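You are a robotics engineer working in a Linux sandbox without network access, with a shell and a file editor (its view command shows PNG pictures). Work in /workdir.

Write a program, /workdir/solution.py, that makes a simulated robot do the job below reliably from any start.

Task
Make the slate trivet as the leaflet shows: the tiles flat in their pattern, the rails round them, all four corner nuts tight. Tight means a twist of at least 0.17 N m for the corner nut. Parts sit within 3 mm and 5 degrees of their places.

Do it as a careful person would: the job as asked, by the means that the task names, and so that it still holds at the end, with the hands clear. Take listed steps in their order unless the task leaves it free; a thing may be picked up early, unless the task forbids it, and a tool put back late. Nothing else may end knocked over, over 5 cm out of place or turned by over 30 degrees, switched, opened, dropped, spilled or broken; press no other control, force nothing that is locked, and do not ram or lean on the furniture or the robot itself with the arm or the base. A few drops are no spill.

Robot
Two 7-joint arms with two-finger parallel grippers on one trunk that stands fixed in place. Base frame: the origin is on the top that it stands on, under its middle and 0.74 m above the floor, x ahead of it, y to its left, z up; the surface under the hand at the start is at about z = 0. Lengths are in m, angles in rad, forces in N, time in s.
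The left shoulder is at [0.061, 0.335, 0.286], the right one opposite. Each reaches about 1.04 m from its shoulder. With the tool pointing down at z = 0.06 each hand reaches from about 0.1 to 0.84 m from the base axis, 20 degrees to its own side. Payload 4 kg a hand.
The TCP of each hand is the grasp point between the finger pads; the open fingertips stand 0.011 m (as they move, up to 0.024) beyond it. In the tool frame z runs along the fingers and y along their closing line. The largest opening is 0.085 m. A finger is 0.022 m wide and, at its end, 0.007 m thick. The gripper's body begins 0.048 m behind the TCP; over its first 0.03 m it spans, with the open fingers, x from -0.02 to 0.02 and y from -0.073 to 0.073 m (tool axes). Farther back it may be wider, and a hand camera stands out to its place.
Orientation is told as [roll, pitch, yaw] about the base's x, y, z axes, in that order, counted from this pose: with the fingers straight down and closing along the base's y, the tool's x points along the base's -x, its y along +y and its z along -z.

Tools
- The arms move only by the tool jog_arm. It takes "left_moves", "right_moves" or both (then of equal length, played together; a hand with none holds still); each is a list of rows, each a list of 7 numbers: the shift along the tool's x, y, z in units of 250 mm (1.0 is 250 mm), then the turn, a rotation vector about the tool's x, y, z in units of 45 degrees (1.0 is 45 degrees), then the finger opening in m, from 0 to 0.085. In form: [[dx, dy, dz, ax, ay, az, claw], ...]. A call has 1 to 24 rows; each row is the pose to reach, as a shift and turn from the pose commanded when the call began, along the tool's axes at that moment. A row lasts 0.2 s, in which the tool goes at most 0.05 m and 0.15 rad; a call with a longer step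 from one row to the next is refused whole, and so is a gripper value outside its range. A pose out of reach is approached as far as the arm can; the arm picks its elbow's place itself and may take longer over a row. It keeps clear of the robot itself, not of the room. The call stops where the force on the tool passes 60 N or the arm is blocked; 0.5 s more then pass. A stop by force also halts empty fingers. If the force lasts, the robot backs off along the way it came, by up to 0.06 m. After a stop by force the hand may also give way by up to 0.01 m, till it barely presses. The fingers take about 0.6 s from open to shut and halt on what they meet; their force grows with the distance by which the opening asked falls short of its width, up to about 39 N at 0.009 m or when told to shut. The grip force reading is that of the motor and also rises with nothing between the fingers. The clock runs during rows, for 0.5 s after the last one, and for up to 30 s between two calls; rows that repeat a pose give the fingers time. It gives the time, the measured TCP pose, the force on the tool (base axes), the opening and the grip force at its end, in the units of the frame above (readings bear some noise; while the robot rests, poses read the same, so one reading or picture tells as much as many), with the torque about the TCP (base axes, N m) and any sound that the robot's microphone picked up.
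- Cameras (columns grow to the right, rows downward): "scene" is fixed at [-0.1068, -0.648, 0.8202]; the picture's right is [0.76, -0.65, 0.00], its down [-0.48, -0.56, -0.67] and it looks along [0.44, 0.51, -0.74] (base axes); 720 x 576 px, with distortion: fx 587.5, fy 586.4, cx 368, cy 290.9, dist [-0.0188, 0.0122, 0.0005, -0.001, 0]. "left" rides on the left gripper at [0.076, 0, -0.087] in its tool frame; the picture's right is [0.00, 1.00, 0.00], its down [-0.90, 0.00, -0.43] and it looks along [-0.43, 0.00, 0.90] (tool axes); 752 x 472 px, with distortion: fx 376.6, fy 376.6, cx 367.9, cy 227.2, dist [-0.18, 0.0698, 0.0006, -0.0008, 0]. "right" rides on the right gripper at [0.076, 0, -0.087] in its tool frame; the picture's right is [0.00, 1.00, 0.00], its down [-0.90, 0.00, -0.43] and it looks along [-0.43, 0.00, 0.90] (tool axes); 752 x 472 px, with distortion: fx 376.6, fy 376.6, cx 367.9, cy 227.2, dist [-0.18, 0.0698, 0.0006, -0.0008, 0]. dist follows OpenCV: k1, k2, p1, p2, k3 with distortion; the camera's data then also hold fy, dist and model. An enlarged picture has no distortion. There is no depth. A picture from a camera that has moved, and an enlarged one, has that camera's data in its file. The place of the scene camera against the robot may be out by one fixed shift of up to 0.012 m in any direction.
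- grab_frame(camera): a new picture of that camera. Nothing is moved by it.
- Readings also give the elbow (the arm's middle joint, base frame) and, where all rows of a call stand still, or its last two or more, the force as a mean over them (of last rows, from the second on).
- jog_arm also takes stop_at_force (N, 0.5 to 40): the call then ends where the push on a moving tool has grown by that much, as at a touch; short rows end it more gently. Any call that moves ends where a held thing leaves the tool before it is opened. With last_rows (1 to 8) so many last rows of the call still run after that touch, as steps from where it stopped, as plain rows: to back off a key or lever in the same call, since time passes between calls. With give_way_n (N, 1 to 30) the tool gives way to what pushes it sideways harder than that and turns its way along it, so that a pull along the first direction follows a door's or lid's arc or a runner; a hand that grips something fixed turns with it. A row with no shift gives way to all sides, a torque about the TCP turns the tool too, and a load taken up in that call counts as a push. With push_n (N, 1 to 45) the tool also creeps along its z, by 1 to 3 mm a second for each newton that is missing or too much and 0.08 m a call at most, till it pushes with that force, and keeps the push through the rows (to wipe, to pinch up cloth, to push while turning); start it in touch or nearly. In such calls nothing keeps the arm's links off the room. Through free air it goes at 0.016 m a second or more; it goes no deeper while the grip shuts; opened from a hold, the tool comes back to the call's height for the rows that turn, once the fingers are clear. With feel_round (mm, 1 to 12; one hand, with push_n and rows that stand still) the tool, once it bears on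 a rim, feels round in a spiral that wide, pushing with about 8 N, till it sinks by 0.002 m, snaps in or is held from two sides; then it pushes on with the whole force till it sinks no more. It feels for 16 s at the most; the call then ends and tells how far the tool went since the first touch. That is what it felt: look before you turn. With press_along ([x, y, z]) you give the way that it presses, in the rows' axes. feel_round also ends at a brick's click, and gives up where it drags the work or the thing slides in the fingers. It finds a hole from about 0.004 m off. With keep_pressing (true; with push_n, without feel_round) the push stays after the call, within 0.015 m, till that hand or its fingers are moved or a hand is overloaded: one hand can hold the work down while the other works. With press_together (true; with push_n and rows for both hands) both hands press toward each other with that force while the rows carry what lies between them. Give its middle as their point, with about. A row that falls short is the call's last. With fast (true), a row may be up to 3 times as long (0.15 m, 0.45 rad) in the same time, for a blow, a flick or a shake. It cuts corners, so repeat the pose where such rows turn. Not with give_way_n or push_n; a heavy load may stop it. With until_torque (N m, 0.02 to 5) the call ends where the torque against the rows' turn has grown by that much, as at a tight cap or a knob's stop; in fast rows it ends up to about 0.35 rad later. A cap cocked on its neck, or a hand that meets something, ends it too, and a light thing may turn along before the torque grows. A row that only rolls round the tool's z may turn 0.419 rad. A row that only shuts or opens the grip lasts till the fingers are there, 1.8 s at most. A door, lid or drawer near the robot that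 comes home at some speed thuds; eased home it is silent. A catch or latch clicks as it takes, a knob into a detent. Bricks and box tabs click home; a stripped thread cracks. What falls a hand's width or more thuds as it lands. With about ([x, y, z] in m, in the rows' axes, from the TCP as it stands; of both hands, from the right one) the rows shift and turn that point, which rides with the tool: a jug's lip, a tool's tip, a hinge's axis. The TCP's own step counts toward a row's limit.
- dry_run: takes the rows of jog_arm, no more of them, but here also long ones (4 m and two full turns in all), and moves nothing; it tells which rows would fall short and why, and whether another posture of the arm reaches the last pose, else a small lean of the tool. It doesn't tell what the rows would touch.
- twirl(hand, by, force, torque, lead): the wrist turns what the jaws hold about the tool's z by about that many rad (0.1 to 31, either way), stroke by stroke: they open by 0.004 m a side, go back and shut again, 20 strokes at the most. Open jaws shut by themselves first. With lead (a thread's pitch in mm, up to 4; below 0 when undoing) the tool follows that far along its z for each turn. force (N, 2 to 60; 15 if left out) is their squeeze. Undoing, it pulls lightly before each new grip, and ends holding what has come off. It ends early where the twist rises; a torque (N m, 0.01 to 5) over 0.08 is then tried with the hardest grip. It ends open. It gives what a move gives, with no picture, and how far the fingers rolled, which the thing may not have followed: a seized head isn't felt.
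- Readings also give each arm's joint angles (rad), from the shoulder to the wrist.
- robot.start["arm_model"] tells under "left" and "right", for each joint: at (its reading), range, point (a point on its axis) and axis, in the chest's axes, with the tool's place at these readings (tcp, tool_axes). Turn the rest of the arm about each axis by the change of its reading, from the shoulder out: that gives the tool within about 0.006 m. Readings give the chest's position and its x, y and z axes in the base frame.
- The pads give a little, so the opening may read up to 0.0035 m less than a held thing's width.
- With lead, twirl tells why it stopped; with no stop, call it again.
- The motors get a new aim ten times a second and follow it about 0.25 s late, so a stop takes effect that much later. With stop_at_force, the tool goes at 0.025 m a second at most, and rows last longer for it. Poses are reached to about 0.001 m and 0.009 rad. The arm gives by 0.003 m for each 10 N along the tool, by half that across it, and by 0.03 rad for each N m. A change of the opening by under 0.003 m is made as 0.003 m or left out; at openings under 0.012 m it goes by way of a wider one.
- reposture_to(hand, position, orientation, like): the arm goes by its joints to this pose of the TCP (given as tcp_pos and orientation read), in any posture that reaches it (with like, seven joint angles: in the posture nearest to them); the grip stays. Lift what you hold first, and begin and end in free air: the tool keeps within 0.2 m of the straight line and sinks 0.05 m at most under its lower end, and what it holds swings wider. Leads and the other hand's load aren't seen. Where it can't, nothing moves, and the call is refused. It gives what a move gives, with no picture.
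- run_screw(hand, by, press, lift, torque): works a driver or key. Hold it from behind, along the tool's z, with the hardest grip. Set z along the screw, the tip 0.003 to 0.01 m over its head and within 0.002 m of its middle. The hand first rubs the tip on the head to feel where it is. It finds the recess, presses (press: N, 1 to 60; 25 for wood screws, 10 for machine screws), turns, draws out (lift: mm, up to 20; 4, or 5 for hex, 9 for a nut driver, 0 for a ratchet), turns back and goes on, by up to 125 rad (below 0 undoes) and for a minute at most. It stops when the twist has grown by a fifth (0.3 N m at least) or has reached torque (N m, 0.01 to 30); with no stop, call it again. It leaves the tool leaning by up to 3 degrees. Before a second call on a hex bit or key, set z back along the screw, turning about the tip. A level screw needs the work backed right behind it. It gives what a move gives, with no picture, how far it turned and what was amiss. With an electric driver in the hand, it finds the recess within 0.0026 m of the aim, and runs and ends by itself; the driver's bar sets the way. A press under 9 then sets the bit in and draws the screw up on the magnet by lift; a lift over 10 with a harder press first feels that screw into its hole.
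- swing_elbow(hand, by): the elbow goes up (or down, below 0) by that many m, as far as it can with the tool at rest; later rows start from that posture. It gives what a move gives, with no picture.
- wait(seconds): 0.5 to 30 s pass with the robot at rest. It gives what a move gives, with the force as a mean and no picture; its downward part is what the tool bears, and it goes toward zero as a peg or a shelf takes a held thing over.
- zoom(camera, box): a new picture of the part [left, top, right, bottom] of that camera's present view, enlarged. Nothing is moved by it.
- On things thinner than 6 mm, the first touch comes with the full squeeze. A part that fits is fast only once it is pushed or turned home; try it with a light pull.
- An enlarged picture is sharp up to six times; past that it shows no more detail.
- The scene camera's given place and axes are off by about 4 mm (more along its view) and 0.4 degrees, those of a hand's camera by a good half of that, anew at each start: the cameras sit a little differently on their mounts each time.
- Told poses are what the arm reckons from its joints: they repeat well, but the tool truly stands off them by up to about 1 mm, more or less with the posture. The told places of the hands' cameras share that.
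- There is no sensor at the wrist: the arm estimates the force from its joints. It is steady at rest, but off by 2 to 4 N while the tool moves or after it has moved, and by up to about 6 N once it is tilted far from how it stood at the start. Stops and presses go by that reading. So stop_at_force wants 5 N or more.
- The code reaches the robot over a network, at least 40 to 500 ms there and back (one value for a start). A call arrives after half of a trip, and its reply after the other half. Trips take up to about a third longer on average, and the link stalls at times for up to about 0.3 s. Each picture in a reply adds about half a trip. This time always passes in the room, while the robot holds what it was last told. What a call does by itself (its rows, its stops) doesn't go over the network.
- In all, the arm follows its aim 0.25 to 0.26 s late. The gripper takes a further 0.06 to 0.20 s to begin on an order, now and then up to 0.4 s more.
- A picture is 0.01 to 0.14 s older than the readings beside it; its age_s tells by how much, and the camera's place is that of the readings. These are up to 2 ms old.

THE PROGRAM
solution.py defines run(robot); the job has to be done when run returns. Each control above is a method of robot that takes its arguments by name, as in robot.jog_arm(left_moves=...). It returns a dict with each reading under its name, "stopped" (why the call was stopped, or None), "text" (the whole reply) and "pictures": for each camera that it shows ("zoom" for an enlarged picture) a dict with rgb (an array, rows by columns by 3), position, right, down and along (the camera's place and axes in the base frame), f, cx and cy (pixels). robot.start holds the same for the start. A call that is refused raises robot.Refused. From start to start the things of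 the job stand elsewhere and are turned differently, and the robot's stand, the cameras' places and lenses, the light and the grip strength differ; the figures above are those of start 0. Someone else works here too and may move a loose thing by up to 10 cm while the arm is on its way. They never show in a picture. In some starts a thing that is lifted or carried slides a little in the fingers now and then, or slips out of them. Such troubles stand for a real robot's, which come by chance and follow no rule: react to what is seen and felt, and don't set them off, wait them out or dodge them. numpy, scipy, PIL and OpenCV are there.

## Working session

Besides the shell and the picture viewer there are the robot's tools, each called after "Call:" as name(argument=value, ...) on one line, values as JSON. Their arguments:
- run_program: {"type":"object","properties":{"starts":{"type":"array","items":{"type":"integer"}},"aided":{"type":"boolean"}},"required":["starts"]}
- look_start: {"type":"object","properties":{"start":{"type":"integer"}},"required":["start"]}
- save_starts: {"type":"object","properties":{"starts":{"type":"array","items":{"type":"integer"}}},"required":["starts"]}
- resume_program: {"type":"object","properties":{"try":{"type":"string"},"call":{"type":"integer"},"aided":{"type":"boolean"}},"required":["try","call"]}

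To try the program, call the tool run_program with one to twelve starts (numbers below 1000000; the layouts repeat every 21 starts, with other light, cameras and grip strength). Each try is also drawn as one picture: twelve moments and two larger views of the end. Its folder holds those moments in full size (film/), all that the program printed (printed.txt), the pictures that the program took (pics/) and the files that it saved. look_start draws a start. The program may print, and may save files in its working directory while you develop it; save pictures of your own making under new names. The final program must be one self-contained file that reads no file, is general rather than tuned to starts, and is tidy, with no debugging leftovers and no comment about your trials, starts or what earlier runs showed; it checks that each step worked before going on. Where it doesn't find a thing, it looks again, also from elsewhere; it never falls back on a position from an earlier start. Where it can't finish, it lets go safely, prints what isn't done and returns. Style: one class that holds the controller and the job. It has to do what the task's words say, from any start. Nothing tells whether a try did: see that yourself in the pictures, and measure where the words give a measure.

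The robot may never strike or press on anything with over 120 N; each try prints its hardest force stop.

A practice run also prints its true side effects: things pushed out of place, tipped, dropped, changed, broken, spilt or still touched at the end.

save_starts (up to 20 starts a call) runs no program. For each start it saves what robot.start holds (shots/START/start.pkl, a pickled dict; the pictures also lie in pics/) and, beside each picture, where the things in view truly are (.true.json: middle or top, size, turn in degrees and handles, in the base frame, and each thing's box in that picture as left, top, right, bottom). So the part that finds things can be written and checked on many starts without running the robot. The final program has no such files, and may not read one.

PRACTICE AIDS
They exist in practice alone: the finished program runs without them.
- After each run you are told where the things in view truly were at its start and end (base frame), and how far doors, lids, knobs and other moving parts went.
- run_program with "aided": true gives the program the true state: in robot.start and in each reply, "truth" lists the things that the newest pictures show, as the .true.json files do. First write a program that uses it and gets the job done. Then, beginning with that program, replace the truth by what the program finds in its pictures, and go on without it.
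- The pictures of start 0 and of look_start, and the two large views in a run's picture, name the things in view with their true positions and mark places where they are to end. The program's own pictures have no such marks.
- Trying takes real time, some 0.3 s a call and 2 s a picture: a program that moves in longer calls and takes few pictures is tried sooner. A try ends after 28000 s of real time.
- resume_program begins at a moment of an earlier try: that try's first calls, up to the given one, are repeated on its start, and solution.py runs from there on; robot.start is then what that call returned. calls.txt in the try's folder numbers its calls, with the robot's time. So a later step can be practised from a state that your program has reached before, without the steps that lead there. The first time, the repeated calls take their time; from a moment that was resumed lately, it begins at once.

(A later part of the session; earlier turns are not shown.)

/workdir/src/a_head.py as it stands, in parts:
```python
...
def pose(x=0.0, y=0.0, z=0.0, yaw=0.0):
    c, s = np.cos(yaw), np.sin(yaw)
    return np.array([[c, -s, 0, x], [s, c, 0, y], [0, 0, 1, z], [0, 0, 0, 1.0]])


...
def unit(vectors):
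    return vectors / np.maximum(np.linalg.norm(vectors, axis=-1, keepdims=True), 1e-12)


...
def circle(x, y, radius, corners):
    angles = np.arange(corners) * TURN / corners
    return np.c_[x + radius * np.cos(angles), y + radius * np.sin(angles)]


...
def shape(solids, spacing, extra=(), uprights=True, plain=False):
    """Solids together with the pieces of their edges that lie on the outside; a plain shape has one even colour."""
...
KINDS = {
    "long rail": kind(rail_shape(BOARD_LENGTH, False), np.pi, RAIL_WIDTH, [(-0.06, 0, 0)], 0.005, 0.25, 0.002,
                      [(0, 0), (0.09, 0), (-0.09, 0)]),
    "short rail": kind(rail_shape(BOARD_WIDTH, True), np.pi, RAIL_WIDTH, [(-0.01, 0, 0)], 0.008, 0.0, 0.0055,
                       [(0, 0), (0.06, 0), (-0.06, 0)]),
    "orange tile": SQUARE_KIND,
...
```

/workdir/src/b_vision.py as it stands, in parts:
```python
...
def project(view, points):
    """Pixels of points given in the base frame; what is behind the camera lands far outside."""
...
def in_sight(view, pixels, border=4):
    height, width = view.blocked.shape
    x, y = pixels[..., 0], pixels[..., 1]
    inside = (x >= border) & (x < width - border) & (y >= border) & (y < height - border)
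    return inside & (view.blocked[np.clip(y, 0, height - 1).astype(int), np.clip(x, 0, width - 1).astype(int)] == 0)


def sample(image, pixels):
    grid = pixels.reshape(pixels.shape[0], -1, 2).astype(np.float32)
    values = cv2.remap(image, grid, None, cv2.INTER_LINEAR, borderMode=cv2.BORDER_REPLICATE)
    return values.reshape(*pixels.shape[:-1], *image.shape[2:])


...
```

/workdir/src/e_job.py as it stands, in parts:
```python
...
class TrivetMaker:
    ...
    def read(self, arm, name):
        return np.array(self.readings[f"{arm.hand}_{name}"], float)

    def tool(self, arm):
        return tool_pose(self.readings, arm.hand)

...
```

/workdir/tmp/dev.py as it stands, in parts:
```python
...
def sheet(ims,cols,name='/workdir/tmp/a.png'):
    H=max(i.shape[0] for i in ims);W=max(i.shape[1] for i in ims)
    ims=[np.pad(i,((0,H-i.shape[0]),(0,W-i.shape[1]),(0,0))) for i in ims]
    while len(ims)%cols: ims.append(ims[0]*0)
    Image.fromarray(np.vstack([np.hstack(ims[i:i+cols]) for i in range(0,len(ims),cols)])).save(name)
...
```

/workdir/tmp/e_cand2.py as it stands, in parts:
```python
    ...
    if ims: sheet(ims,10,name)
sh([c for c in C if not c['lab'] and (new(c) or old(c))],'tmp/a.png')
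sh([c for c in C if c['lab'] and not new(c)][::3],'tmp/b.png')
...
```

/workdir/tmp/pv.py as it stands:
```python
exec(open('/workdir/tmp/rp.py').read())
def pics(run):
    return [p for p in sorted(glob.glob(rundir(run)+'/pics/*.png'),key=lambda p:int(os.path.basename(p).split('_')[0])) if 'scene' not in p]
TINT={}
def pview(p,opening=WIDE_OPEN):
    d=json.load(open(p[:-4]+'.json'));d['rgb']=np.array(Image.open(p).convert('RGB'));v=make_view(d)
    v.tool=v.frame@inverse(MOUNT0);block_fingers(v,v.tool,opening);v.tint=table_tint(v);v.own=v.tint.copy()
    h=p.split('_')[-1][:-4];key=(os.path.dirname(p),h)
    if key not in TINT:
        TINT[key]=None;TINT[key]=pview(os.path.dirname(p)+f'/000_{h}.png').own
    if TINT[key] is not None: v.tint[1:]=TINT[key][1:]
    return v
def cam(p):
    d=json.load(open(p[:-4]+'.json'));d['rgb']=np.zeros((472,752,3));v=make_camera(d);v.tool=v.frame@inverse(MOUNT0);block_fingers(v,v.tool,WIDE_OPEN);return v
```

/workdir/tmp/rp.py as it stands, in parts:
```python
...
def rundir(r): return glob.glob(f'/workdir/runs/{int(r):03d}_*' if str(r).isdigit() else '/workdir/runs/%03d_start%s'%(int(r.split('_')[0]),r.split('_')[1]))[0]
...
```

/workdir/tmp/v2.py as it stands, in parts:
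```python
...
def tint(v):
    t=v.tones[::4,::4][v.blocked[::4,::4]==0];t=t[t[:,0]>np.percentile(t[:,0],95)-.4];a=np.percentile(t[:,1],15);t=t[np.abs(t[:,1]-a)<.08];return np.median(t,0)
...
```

```bash
cd /workdir && cat tmp/t8.py; echo -----; cat tmp/t7.py; echo ----; cat tmp/t9.py; echo ----; cat tmp/harvest.py; echo ----; cat tmp/t5.py; echo; cat tmp/rp.py; echo ----; cat tmp/mm.sh; echo ---; cat tmp/mock.py
```

```text
exec(open('tmp/fa.py').read())
S=[o for o in H if o['name'][:4] in('blac','grey') and o['share']>0.85];cur=None;out=[]
grid=np.dstack(np.meshgrid(np.arange(-0.016,0.0161,0.0005),np.arange(-0.029,0.0291,0.0005),[0.012]))
for o in S:
    if o['file']!=cur: cur=o['file'];v=pview(cur)
    w=white_new(o)[0];o['v']=np.median(o['top'][0],0)-w;o['w']=w
    o['patch']=sample(v.tones,project(v,carry(o['frame'],grid)))[...,0]
    o['d']=np.linalg.norm(o['eye']-o['frame'][:3,3])
pickle.dump(S,open('tmp/ends.pkl','wb'))
-----
exec(open('tmp/fa.py').read())
import collections
G=collections.defaultdict(list)
for o in H:
    if o['name'][:4] in('blac','grey') and o['share']>0.85:
        w=white_new(o)[0];o['v']=np.median(o['top'][0],0)-w;o['w']=w;G[o['run'],o['id'],o['name']].append(o)
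for name in ('black tile','grey tile'):
    rows=[(k,np.array([o['v'][0] for o in v])) for k,v in G.items() if k[2]==name]
    print(name,len(rows))
    for k,v in sorted(rows,key=lambda r:-r[1].max() if name[0]=='b' else r[1].min())[:14]: print('  ',k[:2],v.round(2)[:24])
S=[o for v in G.values() for o in v]
ims=[]
for o in sorted([o for o in S if o['name'][0]=='b'],key=lambda o:-o['v'][0])[:16]+sorted([o for o in S if o['name'][0]=='g'],key=lambda o:o['v'][0])[:16]:
    v=pview(o['file']);u=project(v,o['frame'][:3,3]).astype(int);im=np.pad(v.rgb.astype(np.uint8),((100,100),(100,100),(0,0)))[u[1]:u[1]+200,u[0]:u[0]+200].copy()
    cv2.putText(im,'%s %s'%(o['run'],os.path.basename(o['file'])[:5]),(3,14),0,0.5,(255,0,255));cv2.putText(im,'%.2f %.2f w%.2f'%(*o['v'][:2],o['w'][0]),(3,194),0,0.5,(255,0,255));ims.append(im)
sheet(ims,8)
----
exec(open('/workdir/tmp/pv.py').read())
import collections
S=pickle.load(open('tmp/onb0.pkl','rb'))+pickle.load(open('tmp/onb1.pkl','rb'))
G=collections.defaultdict(list)
for o in S: G[o['run'],o['id']].append(o)
K=collections.defaultdict(list)
for k,v in G.items():
    first=next((i for i,o in enumerate(v) if o['hue']>0.8),None)
    if first is not None: K[v[0]['name']]+=[o for o in v[first+1:] if o['top'][:,0].std()<0.2]
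for n,v in K.items():
    A=np.array([np.median(o['top'],0) for o in v]);h=np.array([o['hue'] for o in v])
    print(n,len(v),COLOURS[n].T[1:].tolist(),*[np.percentile(A[:,k],(0.5,2,10,50,90,98,99.5)).round(2) for k in (1,2)],'hue<.8 %.3f <.5 %.3f'%((h<0.8).mean(),(h<0.5).mean()))
    print('   ',collections.Counter(o['run'] for o in v if o['hue']<0.6).most_common(8))
----
exec(open('/workdir/tmp/pv.py').read())
import collections
L=collections.defaultdict(list)
def add(k,name,T):
    if not any(n==name and np.linalg.norm(F[:2,3]-T[:2,3])<0.015 for n,F in L[k]): L[k].append((name,T))
for s in os.listdir('/workdir/shots'):
    for t in truth(int(s)):
        if 'board' not in t['name']: add(int(s)%21,tkind(t),tpose(t))
for d in sorted(glob.glob('/workdir/runs/03[016]_*')):
    k=int(d.split('start')[1])%21
    cs=sorted(int(os.path.basename(p)[:-4]) for p in glob.glob(d+'/state/*.pkl'))
    for p in pickle.load(open(d+f'/state/{cs[0]}.pkl','rb'))['loose']: add(k,p.name,p.frame)
add(8,'black tile',pose(0.267,-0.225,0,np.radians(91)))
runs=[os.path.basename(d).replace('_start','_') for d in sorted(glob.glob('/workdir/runs/0[23]*')) if os.path.basename(d)[:3] in ('020','021','023','026','030','031','036','039')]
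out=[];part=int(sys.argv[1])
for run in runs[part::2]:
    k=int(run.split('_')[1])%21;last={};gone=collections.Counter();n0=len(out)
    for p in pics(run):
        c=cam(p);h=p[-8:]
        if h in last and np.abs(unscrew(inverse(last[h])@c.frame)/np.repeat([0.03,0.15],3)).max()<1: continue
        last[h]=c.frame
        todo=[(i,n,T) for i,(n,T) in enumerate(L[k]) if gone[i]<4 and in_sight(c,project(c,body(n,T).corners)).all() and unit(c.frame[:3,3]-T[:3,3])[2]>0.5]
        if not todo: continue
        v=pview(p)
        for i,name,T in todo:
            model=KINDS[name].shape;size=np.abs(model.outline).max()
            r=_fit(v,model,T,(0.003,0.003,0.0005,0,0,min(0.05,0.002/size) if KINDS[name].period else 0))
            if r.share<0.8 or r.whole<0.9: gone[i]+=1;continue
            gone[i]=0
            out.append(dict(run=run,file=p,id=i,name=name,frame=r.frame,share=r.share,support=r.support,eye=v.frame[:3,3].copy()))
    print(run,len(out)-n0,flush=True)
    pickle.dump(out,open(f'/workdir/tmp/harvest{part}.pkl','wb'))
----
exec(open('/workdir/tmp/rp.py').read())
rows=[]
for run in sys.argv[2:]:
    R=replies(run);n=0
    for c,(k,a,d) in R.items():
        if k!='grab_frame': continue
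        h=a['camera']
        if d[h+'_tcp_pos'][2]<0.18: continue
        n+=1
        if n>26: break
        try: j=state(run,max(c,45))
        except ValueError: continue
        j.readings.update(d);arm=j.arms[h=='right']
        view=j.masked(j.view_of(withpics(d)['pictures'][h],arm))
        block_out(view, carry(j.board, prism(BOARD.outline, -0.012, 0).corners))
        middle=view.frame[:2,3]+0.12*view.frame[:2,2]
        for p in find_parts(view,PART_NAMES,middle,0.47):
            if outside(placed(WALL,j.wall),p.frame[:3,3])<=0 or j.on_board(p): continue
            model=KINDS[p.name].shape;outline,normals=model.outline,model.body.normals[:-2,:2];mid=(outline+np.roll(outline,-1,0))/2
            def at(pts):
                px=project(view,carry(p.frame,np.c_[pts,np.zeros(len(pts))]));return sample(view.tones,px[None])[0]-view.tint,in_sight(view,px)
            out=[]
            for ds in ((0.014,0.024),(0.03,0.045,0.06)):
                ring,seen=at(np.vstack([q+dd*normals for q in (outline,mid) for dd in ds]))
                ring=ring[seen]
                white=np.array([np.percentile(lighting(ring),70),0,0]) if len(ring) else np.zeros(3)
                out+=[white[0],likeness('table',ring-white).mean(),np.median(np.abs(ring[:,1])),likeness('table',ring).mean()]
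            rows.append((run,c,p.name,*p.frame[:2,3],*colour_fit(view,p.name,p.frame),*out))
pickle.dump(rows,open(sys.argv[1],'wb'))

exec(open('/workdir/tmp/dev.py').read())
exec(compile(open(SRC+'/e_job.py').read(),'e_job.py','exec'))
def rundir(r): return glob.glob(f'/workdir/runs/{int(r):03d}_*' if str(r).isdigit() else '/workdir/runs/%03d_start%s'%(int(r.split('_')[0]),r.split('_')[1]))[0]
def replies(r):
    out={};last={};f=open(rundir(r)+'/replies.pkl','rb')
    while True:
        try: c,k,a,d=pickle.load(f);last={**last,**d};out[c]=(k,a,last)
        except EOFError: break
    pics=[p for p in sorted(glob.glob(rundir(r)+'/pics/*.png'),key=lambda p:int(os.path.basename(p).split('_')[0])) if not os.path.basename(p).startswith('000')]
    grabs=[(c,cam) for c in out for cam in out[c][2]['pictures']]
    for (c,cam),p in zip(grabs[::-1],pics[::-1]): out[c][2]['pictures'][cam]['file']=p
    return out
def withpics(d):
    d=dict(d);d['pictures']={c:{**p,'rgb':np.array(Image.open(p['file']).convert('RGB'))} for c,p in d['pictures'].items()};return d
def listing(R,a,b):
    for c in range(a,b+1):
        if c not in R: continue
        k,arg,d=R[c];h=arg.get('hand') or arg.get('camera') or ('left' if 'left_moves' in arg else 'right');h=h if h in HANDS else 'left'
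        rows=arg.get(h+'_moves',[]);o={x:y for x,y in arg.items() if 'moves' not in x and x not in('hand','camera','like','position','orientation')}
        print(c,'%.1f'%d['clock'],k[:4],h[0],len(rows),o or '',show(tool_of(d,h)@TOOL_DOWN),'op %.4f gf %.0f'%(d[h+'_opening'],d[h+'_grip_force']),'F',np.round(d[h+'_ft_force'],1),'Tz %.2f'%d[h+'_torque'][2],d['stopped'] or '',[os.path.basename(p.get('file','')) for p in d['pictures'].values()] or '')
class Dev(TrivetMaker): pass
import __main__
__main__.Dev=Dev
class Replay:
    class Refused(Exception): pass
    class Diverged(BaseException): pass
    def __init__(s,R,count,strict=True): s.R=R;s.count=count;s.strict=strict
    def __getattr__(s,k):
        def f(**a):
            s.count+=1
            if s.count not in s.R or s.R[s.count][0]!=k: raise s.Diverged(s.count)
            return withpics(s.R[s.count][2])
        return f
def state(r,c,cls=None):
    cs=sorted(int(os.path.basename(p)[:-4]) for p in glob.glob(rundir(r)+'/state/*.pkl'));c=max(x for x in cs if x<=c)
    j=(cls or Dev).__new__(cls or Dev);vars(j).update(pickle.load(open(rundir(r)+f'/state/{c}.pkl','rb')));return j
def replay(r,c,R=None,cls=None):
    j=state(r,c,cls);j.robot=Replay(R or replies(r),j.count);return j
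def step(j):
    try: j.advance()
    except RuntimeError as e: print('mishap',e)
    except Replay.Diverged as e: print('diverged at',e)
FITS=[]
_fit=fit
def fit(view,model,frame,slack,blockers=()):
    r=_fit(view,model,frame,slack,blockers);FITS.append((view,model,r,frame));return r
if __name__=='__main__' and len(sys.argv)==4 and sys.argv[0].endswith('rp.py'): listing(replies(sys.argv[1]),int(sys.argv[2]),int(sys.argv[3]))
----
cd /workdir
python tmp/mock.py 0 1 2 3 4 5 6 7 8 9 > tmp/m0.txt 2>&1 &
python tmp/mock.py 10 11 12 13 14 15 16 17 18 19 > tmp/m1.txt 2>&1; wait; cat tmp/m0.txt tmp/m1.txt | cut -c1-170 | grep -v "is finished"
---
import sys
exec(open('/workdir/tmp/dev.py').read())
exec(compile(open('/workdir/src/e_job.py').read(),'e_job.py','exec'))
ROOM=pickle.load(open('/workdir/tmp/room.pkl','rb'))
class Fake:
    class Refused(Exception): pass
    def __init__(s,n,seed=0):
        s.n=n;s.start=start(n);s.arms={h:make_arm(h,s.start) for h in HANDS};s.q={h:np.array(s.start[h+'_joint angles']) for h in HANDS}
        s.open={h:.085 for h in HANDS};s.held={h:None for h in HANDS};s.clock=0;s.board,s.leaflet,s.wall=ROOM[n];s.calls=0;s.pics=0;s.repost=0
        s.parts=[Item(name=tkind(t),frame=tpose(t)) for t in truth(n) if 'board' not in t['name']]
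        rng=np.random.default_rng(n+1000*seed);hull=Delaunay([p.frame[:2,3] for p in s.parts]);s.job=None;s.minroom=(1,None);s.drags=0
        stand=stand_balls([a.shoulder for a in s.arms.values()])
        if seed:
            small=[p for p in s.parts if 'rail' not in p.name]
            for p,f in zip(small,rng.permutation([p.frame for p in small])): p.frame=f@pose(yaw=rng.uniform(0,6.3))
        for name in PART_NAMES:
            need=sum(x.name==name for st in leaflet_steps() for x in st)-sum(p.name==name for p in s.parts)
            while need>0:
                f=pose(*rng.uniform((0,-.8),(.9,.8)),0,rng.uniform(0,6))
                if hull.find_simplex(f[:2,3])<0: continue
                o=[body(p.name,p.frame) for p in s.parts]+[placed(prism(BOARD.outline,-1,1),s.board),placed(LEAFLET,s.leaflet),placed(WALL,s.wall)]
                if gaps([body(name,f)],o)[0]>.02 and ball_gaps(np.r_[f[:3,3],.04][None],stand).min()>0: s.parts.append(Item(name=name,frame=f));need-=1
        if os.environ.get('CRAMP'):
            small=[p for p in s.parts if 'rail' not in p.name and os.environ['CRAMP'] in p.name+' all'];posts=np.array([(0,0),(.06,.33),(.06,-.33)])
            for k in rng.permutation(len(small))[:4]:
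                p=small[k]
                while True:
                    c=posts[rng.integers(3)];a=rng.uniform(-1.9,1.9);f=pose(*(c+rng.uniform(.06,.11)*np.array([np.cos(a),np.sin(a)])),0,rng.uniform(0,6.3))
                    o=[body(q.name,q.frame) for q in s.parts if q is not p]+[placed(prism(BOARD.outline,-1,1),s.board),placed(LEAFLET,s.leaflet),placed(WALL,s.wall)]
                    g=gaps([body(p.name,f)],[prism(circle(*c,.049,24),-1,1)])[0]
                    if gaps([body(p.name,f)],o)[0]>.02 and .006<g<.03 and np.linalg.norm(f[:2,3]-s.board[:2,3])<.55: p.frame=f;print('cramped',p.name,f[:2,3].round(3),round(g,3));break
    def T(s,h): return kinematics(s.arms[h],s.q[h])[2]
    def reply(s,stopped=None):
        s.calls+=1;d={'clock':s.clock,'stopped':stopped,'pictures':{}}
        for h in HANDS:
            T=s.T(h);d[h+'_tcp_pos']=T[:3,3];d[h+'_orientation']=Rotation.from_matrix((T@TOOL_DOWN)[:3,:3]).as_euler('xyz');d[h+'_joint angles']=s.q[h];d[h+'_opening']=s.open[h];d[h+'_grip_force']=22 if s.held[h] else 0
        return d
    def watch(s,h):
        j=s.job
        if j is None or j.leaflet is None: return
        a=j.arms[HANDS.index(h)];b=j.other(a)
        r=j.clearance(arm_balls(a,s.q[h],j.cover(a)),arm_balls(b,s.q[b.hand],j.cover(b)))
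        if r<s.minroom[0]: s.minroom=(round(float(r),3),round(s.clock),round(float(j.clearance(arm_balls(a,s.q[h],j.cover(a)))),3))
    def jog_arm(s,left_moves=None,right_moves=None,stop_at_force=None,**k):
        h='left' if left_moves else 'right';rows=np.array(left_moves or right_moves);a=s.arms[h];T0=s.T(h);prev=np.eye(4);stopped=None
        if len(rows)>24: raise s.Refused('too many rows')
        for r in rows:
            F=screw(r[:6]*ROW_UNITS);d=unscrew(inverse(prev)@F);prev=F
            roll=np.abs(d[:5]).max()<1e-5
            if np.linalg.norm(d[:3])>.05 or np.linalg.norm(d[3:])>(.419 if roll else .15) or not 0<=r[6]<=.085: raise s.Refused(f'step {d} {r[6]}')
        for r in rows:
            before=s.T(h);G=T0@screw(r[:6]*ROW_UNITS)
            dt=.2 if not stop_at_force else max(.2,np.linalg.norm(G[:3,3]-before[:3,3])/.025)
            touch=None
            if not s.held[h] and abs(s.open[h]-DRAG_OPENING)<1e-3:
                low=np.vstack([f.corners for f in finger_solids(G,s.open[h])]);low=low[low[:,2]<low[:,2].min()+1e-4].mean(0)
                for p in s.parts:
                    if outside(body(p.name,p.frame),low)<1e-4: touch=p
                if touch and stop_at_force: G=raised(G,touch.frame[2,3]+KINDS[touch.name].shape.top-low[2]);stopped='touch'
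            if s.held[h] and stop_at_force and (G@s.held[h][1])[2,3]<0: G=raised(G,-(G@s.held[h][1])[2,3]);stopped='touch'
            q=follow(a,s.q[h],[G,G])[-1];lim=a.limits-JOINT_MARGINS*[[1],[-1]]
            if (q<lim[0]).any() or (q>lim[1]).any(): print('  LIMIT',h,q)
            s.q[h]=np.clip(q,*lim);s.clock+=dt;T=s.T(h);s.watch(h)
            if touch and not stop_at_force: touch.frame=pose(*(T[:2,3]-before[:2,3]))@touch.frame
            if not s.held[h] and abs(s.open[h]-PUSH_OPENING)<1e-4 and T[2,3]<.052:
                for p in s.parts:
                    if KINDS[p.name] is END_KIND and gaps(finger_solids(T,s.open[h]),[body(p.name,p.frame)])[0]<0:
                        L=inverse(s.board)@p.frame;t=carry(inverse(s.board),T[:3,3]);L[0,3]=t[0]-np.sign(t[0])*(FINGER_HALF+END_HALF_X);L[1,3]=np.clip(t[1],-.0357,.0357);p.frame=s.board@L
            if s.held[h]:
                p,g=s.held[h];p.frame=T@g
                if r[6]>KINDS[p.name].width:
                    s.held[h]=None;on=outside(prism(BOARD.outline,-1,1),carry(inverse(s.board),p.frame[:3,3]))<0
                    z=(s.board[2,3]+(RAIL_HEIGHT if p.name=='nut' else 0)) if on else 0
                    if p.name=='nut' and on: z=max(z,p.z-(getattr(p,'turned',0))/TURN*.001) if hasattr(p,'z') else z+.006;p.z=z;p.turned=0
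                    p.frame=levelled(p.frame,z);s.clock+=.3
                elif p.name=='nut' and hasattr(p,'z'): p.turned+=unscrew(inverse(before)@T)[5]
            elif r[6]==0:
                for p in s.parts:
                    if outside(prism(KINDS[p.name].shape.outline,-.01,.035),carry(inverse(p.frame),carry(T,(0,0,.02))))<0: s.held[h]=(p,inverse(T)@p.frame)
                s.clock+=.5
            s.open[h]=KINDS[s.held[h][0].name].width if s.held[h] else r[6]
            if stopped: s.drags+=1;break
        s.clock+=.5+.35
        return s.reply(stopped)
    def reposture_to(s,hand,position,orientation,like):
        q0=s.q[hand];s.repost+=1
        for q in np.linspace(q0,like,15): s.q[hand]=q;s.watch(hand)
        s.clock+=np.abs(q0-like).max()/.33+1;return s.reply()
    def twirl(s,hand,by,**k):
        T=s.T(hand);p=min((p for p in s.parts if p.name=='nut'),key=lambda p:apart(p,Item(frame=T)));left=(p.z-s.board[2,3]-RAIL_HEIGHT)/.001*TURN;turn=min(by,left)
        p.z-=turn/TURN*.001;p.frame=levelled(p.frame,p.z)
        for x in np.linspace(0,turn,12): s.q[hand]=follow(s.arms[hand],s.q[hand],[T@pose(yaw=x)])[-1];s.watch(hand)
        s.clock+=7+turn;s.open[hand]=.0355;return s.reply('the twist rose to the torque asked for' if left<by else None)
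    def wait(s,seconds): s.clock+=seconds;return s.reply()
class Mock(TrivetMaker):
    verbose=False
    def say(self,t):
        if self.verbose or not(' laid' in str(t) or 'nut tight' in str(t)): super().say(t)
    def find_room(self):
        r=self.robot;r.job=self;self.board,self.leaflet,self.wall=r.board,r.leaflet,r.wall
        self.furniture=furniture(self.leaflet,self.wall,self.shoulders)
        self.table_points+=list(carry(self.board,BOARD.body.corners)[:,:2])
    def look(self,arm):
        self.robot.clock+=.5;self.robot.pics+=1
        v=Item(**{**vars(arm.camera),'frame':self.tool(arm)@arm.camera.frame,'blocked':0*arm.camera.blocked,'trust':1});v.told=v.frame
        block_balls(v,self.balls(self.other(arm)));block_fingers(v,self.tool(arm),self.read(arm,'opening'));return v
    def snap(self,arm): pass
    def find_stray(self,*a): pass
    def locate_board(self,*a,**k): self.board_in_doubt=False
    def check_load(self,*a): pass
    def spot(self,view,part,guesses=()):
        p=min((p for p in self.robot.parts if p.name==part.name),key=lambda p:apart(p,part))
        w=visible_edges(view,KINDS[p.name].shape,p.frame,self.clutter(part))[2]
        if w<.3: print('  poor view',part.name,w)
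        part.frame=nearest_turn(p.name,p.frame,part.frame);part.distance=.15;return apart(p,part)<.005
    def nut_height(self,arm,seat):
        p=min((p for p in self.robot.parts if p.name=='nut'),key=lambda p:apart(p,Item(frame=self.board@seat.frame)))
        return p.frame[:3,3],p.frame[2,3]-self.board[2,3]-RAIL_HEIGHT
    def deliver(self,arm,seats):
        if arm.load.relay: self.say(f'relay {arm.load.name}')
        return super().deliver(arm,seats)
    def pick(self,plan):
        if plan.cost>30: self.say(f'costly pick {plan.part.name} {plan.part.frame[:2,3]} {plan.cost:.0f} {plan.arm.hand} {stations_of(plan.arm,plan.part.frame@plan.grip).round(2)} relay {plan.relay}')
        return super().pick(plan)
    def better_place(self,part,seats):
        s=super().better_place(part,seats);self.say(f'pre-drag {part.name} {part.frame[:2,3]} by {s}');return s
def mock(n,verbose=False,seed=0):
    global hue_fit,find_parts,fit,misses,fit_together
    r=Fake(n,seed)
    def find_parts(view,names,middle,radius,**k):
        out=[]
        for p in r.parts:
            if p.name in names and p.frame[2,3]<.003 and np.abs(p.frame[:2,3]-middle).max()<radius and not any(h and h[0] is p for h in r.held.values()):
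                if visible_edges(view,KINDS[p.name].shape,p.frame,[])[2]>.85 and unit(view.frame[:3,3]-p.frame[:3,3])[2]>.5: out.append(loose_part(p.name,p.frame.copy()))
        return out
    def fit(view,model,frame,*a): return Item(share=1,frame=frame,good=np.zeros(1,bool),edges=np.zeros((1,14)))
    def hue_fit(*a): return 1
    def misses(*a): return np.zeros(3)
    def fit_together(v,m,g,*a): return g,0
    j=Mock(r);j.dice=np.random.default_rng(seed);j.verbose=verbose;t=time.process_time();j.work()
    print(f'== start {n}.{seed}: clock {r.clock:.0f} cpu {time.process_time()-t:.0f} calls {r.calls} pics {r.pics} repost {r.repost} drags {r.drags} minroom {r.minroom}',flush=True)
    return j
if __name__=='__main__':
    v='-v' in sys.argv
    for a in [a for a in sys.argv[1:] if a!='-v']: mock(int(a.split('.')[0]),v,int((a+'.0').split('.')[1]))
```

```bash
cd /workdir && for s in 112 113; do echo == $s; cut -c1-130 runs/039_start$s/printed.txt | head -60; done
```

```text
== 112
  128.8 s  long rail laid, 0.5 mm and 0.2 degrees off
  159.3 s  long rail laid, 0.6 mm and 0.2 degrees off
  183.4 s  orange tile laid, 0.8 mm and 0.3 degrees off
  197.1 s  the left hand has no clear way
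  262.3 s  orange tile laid, 1.1 mm and 0.0 degrees off
  286.0 s  green tile laid, 0.3 mm and 0.0 degrees off
  317.7 s  green tile laid, 0.5 mm and 0.2 degrees off
  340.4 s  beige tile laid, 0.6 mm and 0.2 degrees off
  370.4 s  beige tile laid, 0.4 mm and 0.1 degrees off
  405.6 s  beige tile laid, 0.5 mm and 0.2 degrees off
  487.8 s  the beige tile on side 0 isn't where it was
  499.2 s  the beige tile on side 0 isn't where it was
  525.3 s  the beige tile on side 0 isn't where it was
  564.1 s  the fingers did not close on the beige tile as they should
  585.6 s  the fingers did not close on the beige tile as they should
  595.0 s  the beige tile isn't where it was
  617.2 s  the beige tile isn't where it was
  624.6 s  the beige tile isn't where it was
  634.5 s  the beige tile isn't where it was
  741.2 s  the beige tile on side 2 isn't where it was
  761.1 s  the beige tile isn't where it was
  790.1 s  the fingers did not close on the beige tile as they should
  799.7 s  the fingers did not close on the beige tile as they should
  805.9 s  the beige tile isn't where it was
  837.5 s  the beige tile isn't where it was
  850.6 s  the beige tile isn't where it was
  877.6 s  the fingers did not close on the beige tile as they should
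  886.8 s  the fingers did not close on the beige tile as they should
  893.1 s  the beige tile isn't where it was
  928.9 s  the beige tile isn't where it was
  947.7 s  the beige tile isn't where it was
  981.9 s  the beige tile on side 0 isn't where it was
  998.1 s  the beige tile on side 0 isn't where it was
 1017.6 s  the beige tile on side 0 isn't where it was
 1059.9 s  the beige tile on side 0 isn't where it was
 1059.9 s  giving up: too much has gone wrong with this step
 1063.3 s  not done: beige tile, black tile, black tile, grey tile, grey tile, short rail, short rail, nut, nut, nut, nut
== 113
  125.3 s  long rail laid, 1.6 mm and 0.0 degrees off
  160.8 s  long rail laid, 1.2 mm and 0.2 degrees off
  193.3 s  orange tile laid, 0.8 mm and 0.1 degrees off
  229.2 s  orange tile laid, 0.1 mm and 0.3 degrees off
  260.9 s  green tile laid, 0.4 mm and 0.2 degrees off
  292.6 s  green tile laid, 0.6 mm and 0.0 degrees off
  322.7 s  beige tile laid, 1.1 mm and 0.0 degrees off
  363.7 s  beige tile laid, 0.9 mm and 0.1 degrees off
  398.2 s  beige tile laid, 0.1 mm and 0.0 degrees off
  453.6 s  beige tile laid, 0.5 mm and 0.0 degrees off
  493.6 s  black tile laid, 0.6 mm and 0.2 degrees off
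  575.0 s  the fingers did not close on the black tile as they should
  612.6 s  the black tile on side 1 isn't where it was
  621.8 s  the black tile on side 0 isn't where it was
  649.0 s  the black tile on side 0 isn't where it was
  670.1 s  the fingers did not close on the black tile as they should
  691.6 s  the fingers did not close on the black tile as they should
  710.6 s  the fingers did not close on the black tile as they should
  728.9 s  the fingers did not close on the black tile as they should
  764.6 s  the black tile on side 1 isn't where it was
  773.7 s  the black tile on side 1 isn't where it was
  786.6 s  the black tile on side 1 isn't where it was
  803.9 s  the black tile on side 1 isn't where it was
  842.8 s  the black tile on side 1 isn't where it was
  928.5 s  the fingers did not close on the black tile as they should
  982.0 s  the fingers did not close on the black tile as they should
 1001.6 s  the fingers did not close on the black tile as they should
 1015.0 s  the black tile on side 1 isn't where it was
 1028.0 s  the black tile on side 1 isn't where it was
 1041.4 s  the black tile on side 1 isn't where it was
 1066.7 s  the black tile on side 0 isn't where it was
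 1066.7 s  giving up: too much has gone wrong with this step
 1073.3 s  not done: black tile, grey tile, grey tile, short rail, short rail, nut, nut, nut, nut
```

```bash
cd /workdir && head -5 runs/039_start112/calls.txt; grep -n "" runs/039_start112/calls.txt | awk -F: '$1>255 && $1<300' | cut -c1-170; ls runs/039_start112/pics | wc -l; ls runs/039_start112/pics | sed -n 1,6p; cat runs/039_start112/pics/$(ls runs/039_start112/pics | grep json | sed -n 30p)
```

```text
1 2.8 s jog_arm
2 2.9 s grab_frame
3 6.6 s jog_arm
4 6.7 s grab_frame
5 10.5 s jog_arm
256:256 401.3 s jog_arm
257:257 402.8 s jog_arm
258:258 403.7 s jog_arm
259:259 404.5 s jog_arm
260:260 405.6 s jog_arm
261:261 405.7 s grab_frame
262:262 408.9 s jog_arm
263:263 409.0 s grab_frame
264:264 425.2 s jog_arm
265:265 425.3 s grab_frame
266:266 433.4 s jog_arm
267:267 433.5 s grab_frame
268:268 442.4 s jog_arm
269:269 442.5 s grab_frame
270:270 456.7 s reposture_to
271:271 462.1 s jog_arm
272:272 463.0 s jog_arm
273:273 463.2 s grab_frame
274:274 474.1 s jog_arm
275:275 474.1 s grab_frame
276:276 487.8 s jog_arm
277:277 487.9 s grab_frame
278:278 489.4 s wait
279:279 492.1 s reposture_to
280:280 493.7 s jog_arm
281:281 493.8 s grab_frame
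282:282 499.2 s jog_arm
283:283 499.3 s grab_frame
284:284 500.7 s wait
285:285 502.6 s reposture_to
286:286 505.3 s jog_arm
287:287 505.4 s grab_frame
288:288 513.1 s jog_arm
289:289 513.2 s grab_frame
290:290 523.4 s jog_arm
291:291 525.3 s jog_arm
292:292 525.4 s grab_frame
293:293 527.0 s wait
294:294 530.5 s jog_arm
295:295 530.6 s grab_frame
296:296 539.0 s jog_arm
297:297 539.1 s grab_frame
298:298 548.0 s jog_arm
299:299 548.0 s grab_frame
328
000_left.json
000_left.png
000_right.json
000_right.png
000_scene.json
000_scene.png
{"position": [0.6176, -0.1701, 0.1487], "right": [-0.707, -0.7073, 0.0008], "down": [-0.5407, 0.5412, 0.6441], "along": [-0.456, 0.4549, -0.7649], "f": 376.6, "cx": 367.9, "cy": 227.2, "fy": 376.6, "dist": [-0.18, 0.0698, 0.0006, -0.0008, 0], "model": "radial", "age_s": 0.092}
```

```bash
cd /workdir && cat > tmp/t10.py <<'E'
exec(open('/workdir/tmp/pv.py').read())
ims=[]
for run,times in (('39_112',(487.8,564.1,585.6,595,617.2,790.1,799.7,877.6)),('39_113',(575,612.6,670.1,691.6,710.6,728.9,928.5,982))):
    g=[float(l.split()[1]) for l in open(rundir(run)+'/calls.txt') if 'grab_frame' in l]
    P=[p for p in pics(run) if not os.path.basename(p).startswith('000')]
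    print(len(g),len(P))
    for t in times:
        k=max(i for i,x in enumerate(g) if x<=t+0.2)
        while cam(P[k]).tool[2,3]<0.068 and k>0 and g[k]>t-12: k-=1
        im=cv2.resize(np.array(Image.open(P[k]).convert('RGB')),(470,295),interpolation=cv2.INTER_AREA)
        c=cam(P[k]);cv2.putText(im,'%s %s t%.0f %s'%(run,os.path.basename(P[k])[:5],t,c.tool[:3,3].round(3)),(3,14),0,0.5,(255,0,255));ims.append(im)
sheet(ims,4,'tmp/a.png')
E
export OMP_NUM_THREADS=1 OPENBLAS_NUM_THREADS=1; python tmp/t10.py
```

```text
161 161
163 163
```

View /workdir/tmp/a.png

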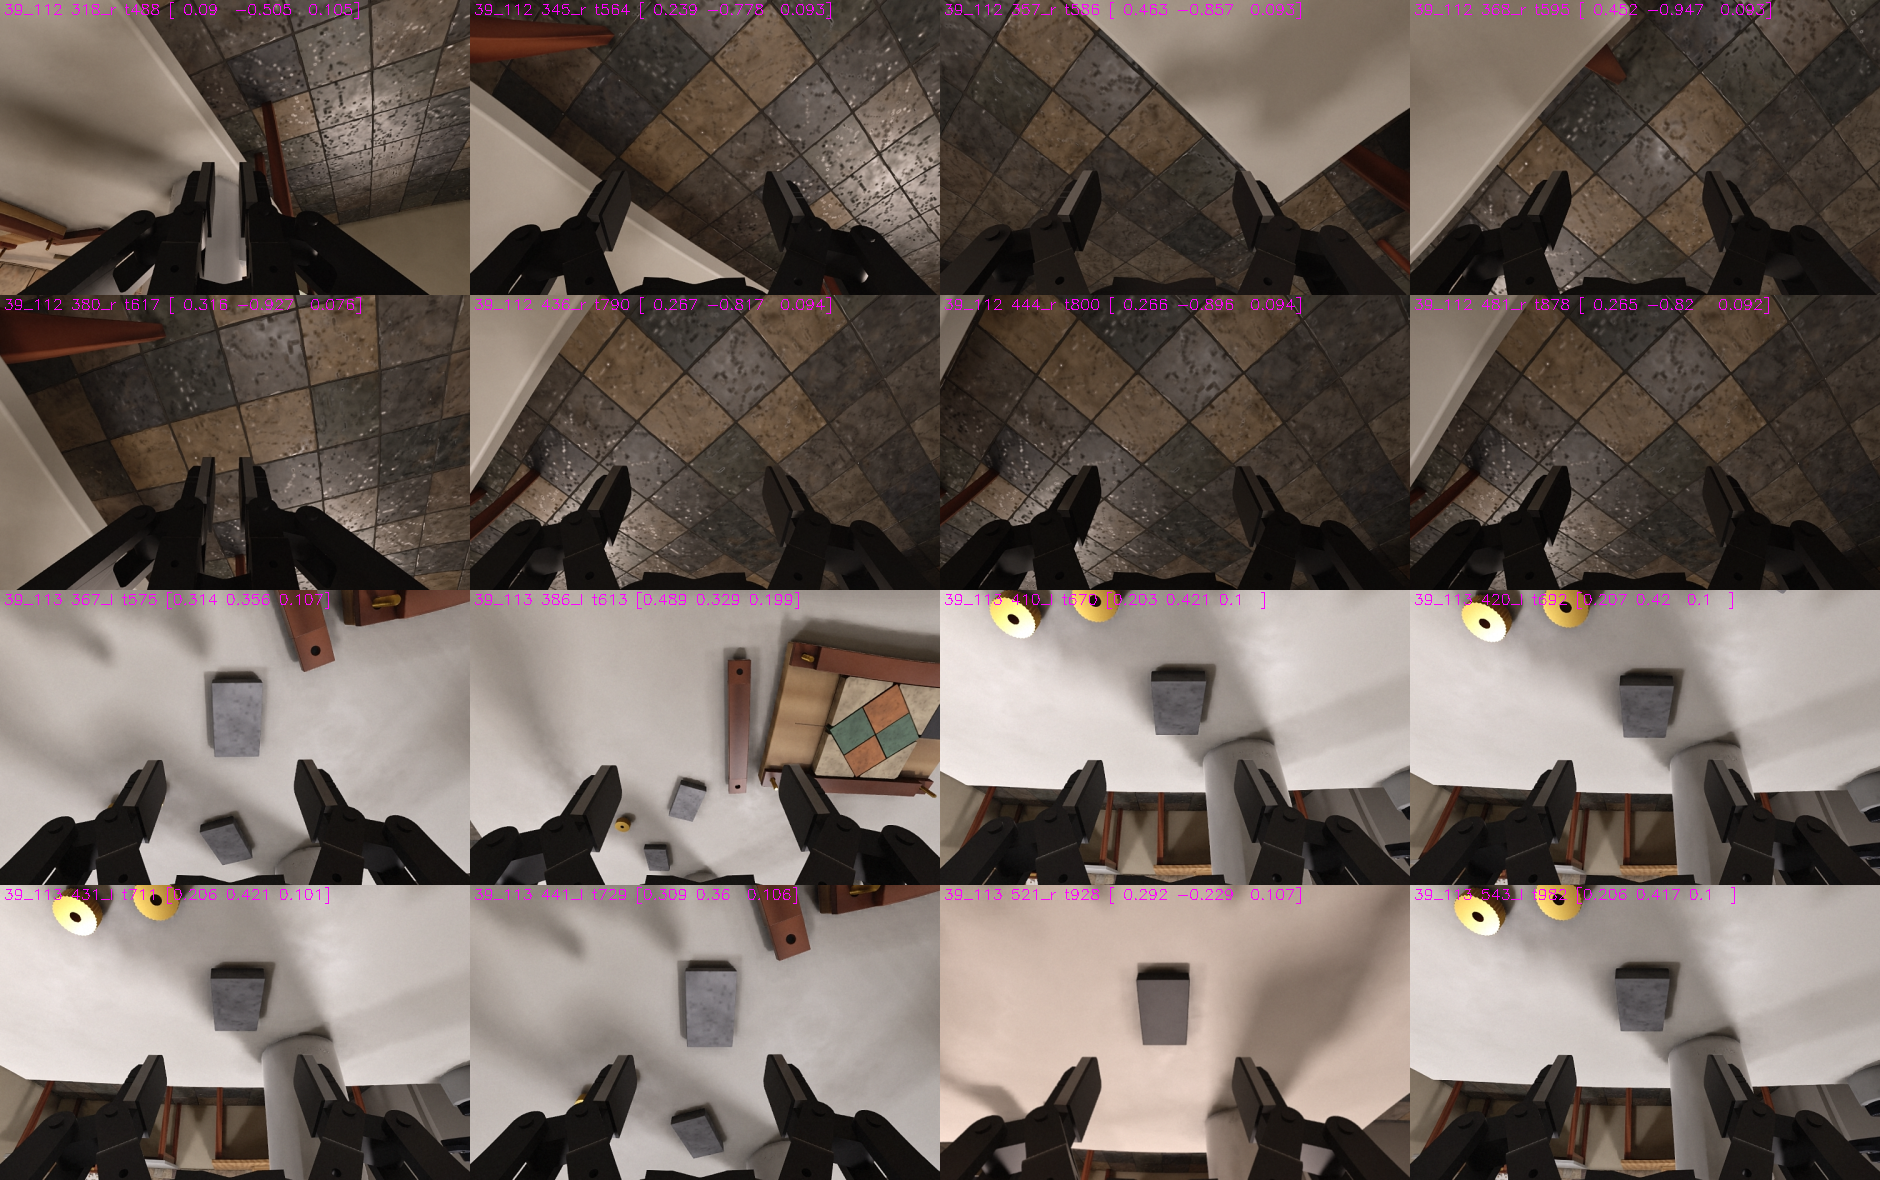

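```bash
cd /workdir && cat > tmp/t11.py <<'E'
exec(open('/workdir/tmp/pv.py').read())
def feats(v,T,size):
    pts=np.vstack([circle(*T[:2,3],size+d,40) for d in (0.02,0.035,0.05)]);px=project(v,np.c_[pts,0*pts[:,0]]);s=in_sight(v,px)
    if s.sum()<10: return None
    if not hasattr(v,'hp'):
        b=v.tones[...,0];v.hp=np.abs(cv2.GaussianBlur(b,(0,0),1.5)-cv2.GaussianBlur(b,(0,0),5))
    t=sample(v.tones,px[None])[0][s]-v.tint;hp=sample(v.hp,px[None])[0][s]
    first=TINT[(os.path.dirname(v.file),v.file.split('_')[-1][:-4])][0]
    return [np.percentile(t[:,0],70),np.percentile(t[:,0],70)+v.tint[0]-first,np.median(hp),np.percentile(hp,30),v.tint[0]-first]
if sys.argv[1]=='true':
    H=pickle.load(open('tmp/harvest0.pkl','rb'))+pickle.load(open('tmp/harvest1.pkl','rb'));cur=None;out=[]
    files=sorted({o['file'] for o in H})[::2];fs=set(files)
    for o in H:
        if o['file'] not in fs or 'rail' in o['name']: continue
        if o['file']!=cur: cur=o['file'];v=pview(cur);v.file=cur
        f=feats(v,o['frame'],np.abs(KINDS[o['name']].shape.outline).max())
        if f: out.append((cur,o['name'],o['frame'][:2,3],f))
    pickle.dump(out,open('tmp/ring_true.pkl','wb'))
else:
    out=[];rng=np.random.default_rng(0)
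    for d in sorted(glob.glob('/workdir/runs/039*')):
        run='39_'+d.split('start')[1]
        for p in pics(run):
            c=cam(p)
            pts=rng.uniform((-0.5,-1.1,0),(0.5,1.1,0),(400,3))
            pts=pts[(pts[:,0]<-0.3)|((run=='39_112')&(pts[:,1]<-0.85)&(pts[:,0]<0.3))]
            pts=pts[in_sight(c,project(c,pts),40)&(unit(c.frame[:3,3]-pts)[:,2]>0.5)][:6]
            if not len(pts): continue
            v=pview(p);v.file=p
            for q in pts:
                f=feats(v,pose(*q),0.03)
                if f: out.append((p,'',q[:2],f))
    pickle.dump(out,open('tmp/ring_floor.pkl','wb'))
A=np.array([o[3] for o in out]);print(sys.argv[1],len(A))
for k,n in enumerate(['rel','abs','hp50','hp30','tint']): print(n,np.percentile(A[:,k],(0,0.5,2,10,50,90,98,99.5,100)).round(4).tolist())
E
export OMP_NUM_THREADS=1 OPENBLAS_NUM_THREADS=1; python tmp/t11.py true > tmp/o1.txt 2>&1 & python tmp/t11.py floor > tmp/o2.txt 2>&1; wait; cat tmp/o1.txt tmp/o2.txt
```

```text
true 3591
rel [-1.5764, -0.4242, -0.2653, -0.1196, 0.0084, 0.0956, 0.168, 0.229, 0.2796]
abs [-1.5863, -0.45, -0.31, -0.1705, 0.011, 0.1544, 0.2401, 0.294, 0.4005]
hp50 [0.0011, 0.0015, 0.0019, 0.0026, 0.0054, 0.0155, 0.039, 0.058, 0.1144]
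hp30 [0.0005, 0.0008, 0.0011, 0.0014, 0.0028, 0.0068, 0.016, 0.0283, 0.0756]
tint [-0.4404, -0.3103, -0.2292, -0.1211, 0.0006, 0.1228, 0.1932, 0.224, 0.3105]
floor 150
rel [-1.0787, -1.0473, -1.0102, -0.8908, -0.7425, -0.1307, 0.0768, 0.2336, 0.2391]
abs [-1.0654, -1.0314, -0.9699, -0.8913, -0.7661, -0.4261, -0.2323, -0.0627, -0.0598]
hp50 [0.0265, 0.028, 0.0293, 0.0334, 0.0391, 0.0472, 0.0652, 0.0769, 0.0805]
hp30 [0.0148, 0.0155, 0.0161, 0.0182, 0.022, 0.0285, 0.0351, 0.0409, 0.0427]
tint [-0.5998, -0.5998, -0.5376, -0.4423, -0.0214, 0.086, 0.1044, 0.2027, 0.2027]
```

```bash
cd /workdir && python - <<'E'
import pickle,numpy as np
T=pickle.load(open('tmp/ring_true.pkl','rb'));F=pickle.load(open('tmp/ring_floor.pkl','rb'))
A=np.array([o[3] for o in T]);B=np.array([o[3] for o in F])
for col in (0,1):
  for k in (0,10,20,30,50):
    a=A[:,col]-k*A[:,3];b=B[:,col]-k*B[:,3]
    print(col,k,'true',np.percentile(a,(0.1,0.3,1,2,5)).round(2),'floor',np.percentile(b,(50,80,90,97,100)).round(2))
a=A[:,1]-20*A[:,3]
for i in np.argsort(a)[:25]: print(T[i][0][-32:],T[i][1],T[i][2].round(2),np.round(T[i][3],3))
E
```

```text
0 0 true [-1.19 -0.82 -0.31 -0.27 -0.18] floor [-0.74 -0.34 -0.13  0.05  0.24]
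0 10 true [-1.37 -0.94 -0.44 -0.33 -0.25] floor [-0.97 -0.54 -0.4  -0.23  0.04]
0 20 true [-1.58 -1.27 -0.62 -0.43 -0.31] floor [-1.2  -0.74 -0.65 -0.45 -0.17]
0 30 true [-1.87 -1.48 -0.85 -0.58 -0.39] floor [-1.41 -0.98 -0.86 -0.68 -0.37]
0 50 true [-2.46 -2.05 -1.26 -0.92 -0.56] floor [-1.83 -1.45 -1.31 -1.12 -0.77]
1 0 true [-1.26 -0.77 -0.37 -0.31 -0.24] floor [-0.77 -0.6  -0.43 -0.24 -0.06]
1 10 true [-1.41 -0.95 -0.47 -0.4  -0.3 ] floor [-0.99 -0.79 -0.66 -0.51 -0.37]
1 20 true [-1.55 -1.24 -0.64 -0.5  -0.37] floor [-1.2  -1.02 -0.91 -0.74 -0.69]
1 30 true [-1.86 -1.52 -0.85 -0.61 -0.44] floor [-1.42 -1.26 -1.13 -0.98 -0.88]
1 50 true [-2.45 -2.1  -1.31 -0.94 -0.61] floor [-1.86 -1.69 -1.52 -1.38 -1.2 ]
ns/031_start35/pics/437_left.png nut [0.18 0.12] [-1.576 -1.586  0.039  0.02  -0.01 ]
ns/026_start36/pics/375_left.png nut [0.08 0.09] [-1.345 -1.563  0.038  0.017 -0.218]
s/031_start48/pics/517_right.png nut [ 0.49 -0.31] [-1.192 -1.255  0.037  0.021 -0.064]
s/039_start115/pics/062_left.png orange tile [ 0.26 -0.2 ] [-1.184 -1.255  0.039  0.016 -0.071]
ns/031_start35/pics/441_left.png nut [0.18 0.12] [-1.334 -1.301  0.039  0.012  0.033]
ns/031_start53/pics/307_left.png nut [0.2 0. ] [-1.025 -0.965  0.072  0.028  0.06 ]
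uns/021_start5/pics/578_left.png nut [0.9  0.05] [-0.952 -1.03   0.057  0.023 -0.078]
/039_start115/pics/027_right.png green tile [0.36 0.27] [-0.026  0.07   0.114  0.076  0.096]
uns/021_start0/pics/419_left.png nut [0.35 0.14] [-0.772 -0.727  0.057  0.034  0.045]
ns/036_start44/pics/518_left.png nut [ 0.1  -0.17] [-0.845 -0.897  0.047  0.023 -0.052]
ns/030_start31/pics/100_left.png orange tile [ 0.26 -0.2 ] [-1.131 -1.064  0.032  0.011  0.067]
s/026_start36/pics/516_right.png nut [0.08 0.09] [-0.955 -1.003  0.029  0.012 -0.048]
s/023_start23/pics/028_right.png green tile [0.17 0.03] [0.043 0.088 0.105 0.065 0.045]
uns/021_start5/pics/043_left.png green tile [0.69 0.06] [-0.207 -0.251  0.058  0.042 -0.043]
s/031_start53/pics/035_right.png nut [0.2 0. ] [-0.204 -0.257  0.066  0.041 -0.053]
ns/031_start47/pics/631_left.png nut [0.39 0.12] [ 0.084 -0.038  0.099  0.048 -0.122]
s/021_start18/pics/541_right.png nut [ 0.44 -0.48] [-0.819 -0.834  0.021  0.008 -0.015]
s/026_start32/pics/029_right.png nut [0.2 0. ] [-0.215 -0.232  0.058  0.036 -0.017]
ns/030_start31/pics/439_left.png nut [0.54 0.31] [-0.83  -0.747  0.02   0.007  0.082]
uns/021_start8/pics/457_left.png nut [ 0.16 -0.32] [-0.086 -0.377  0.035  0.024 -0.292]
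s/039_start113/pics/512_left.png nut [0.25 0.51] [-0.087 -0.069  0.073  0.039  0.017]
ns/021_start0/pics/048_right.png black tile [ 0.62 -0.31] [-0.274 -0.257  0.061  0.029  0.017]
s/031_start40/pics/484_right.png orange tile [ 0.27 -0.16] [-0.492 -0.495  0.039  0.017 -0.003]
s/036_start42/pics/043_right.png black tile [ 0.61 -0.32] [-0.326 -0.324  0.049  0.025  0.002]
s/021_start13/pics/087_right.png green tile [0.2  0.04] [-0.156 -0.172  0.058  0.032 -0.016]
```

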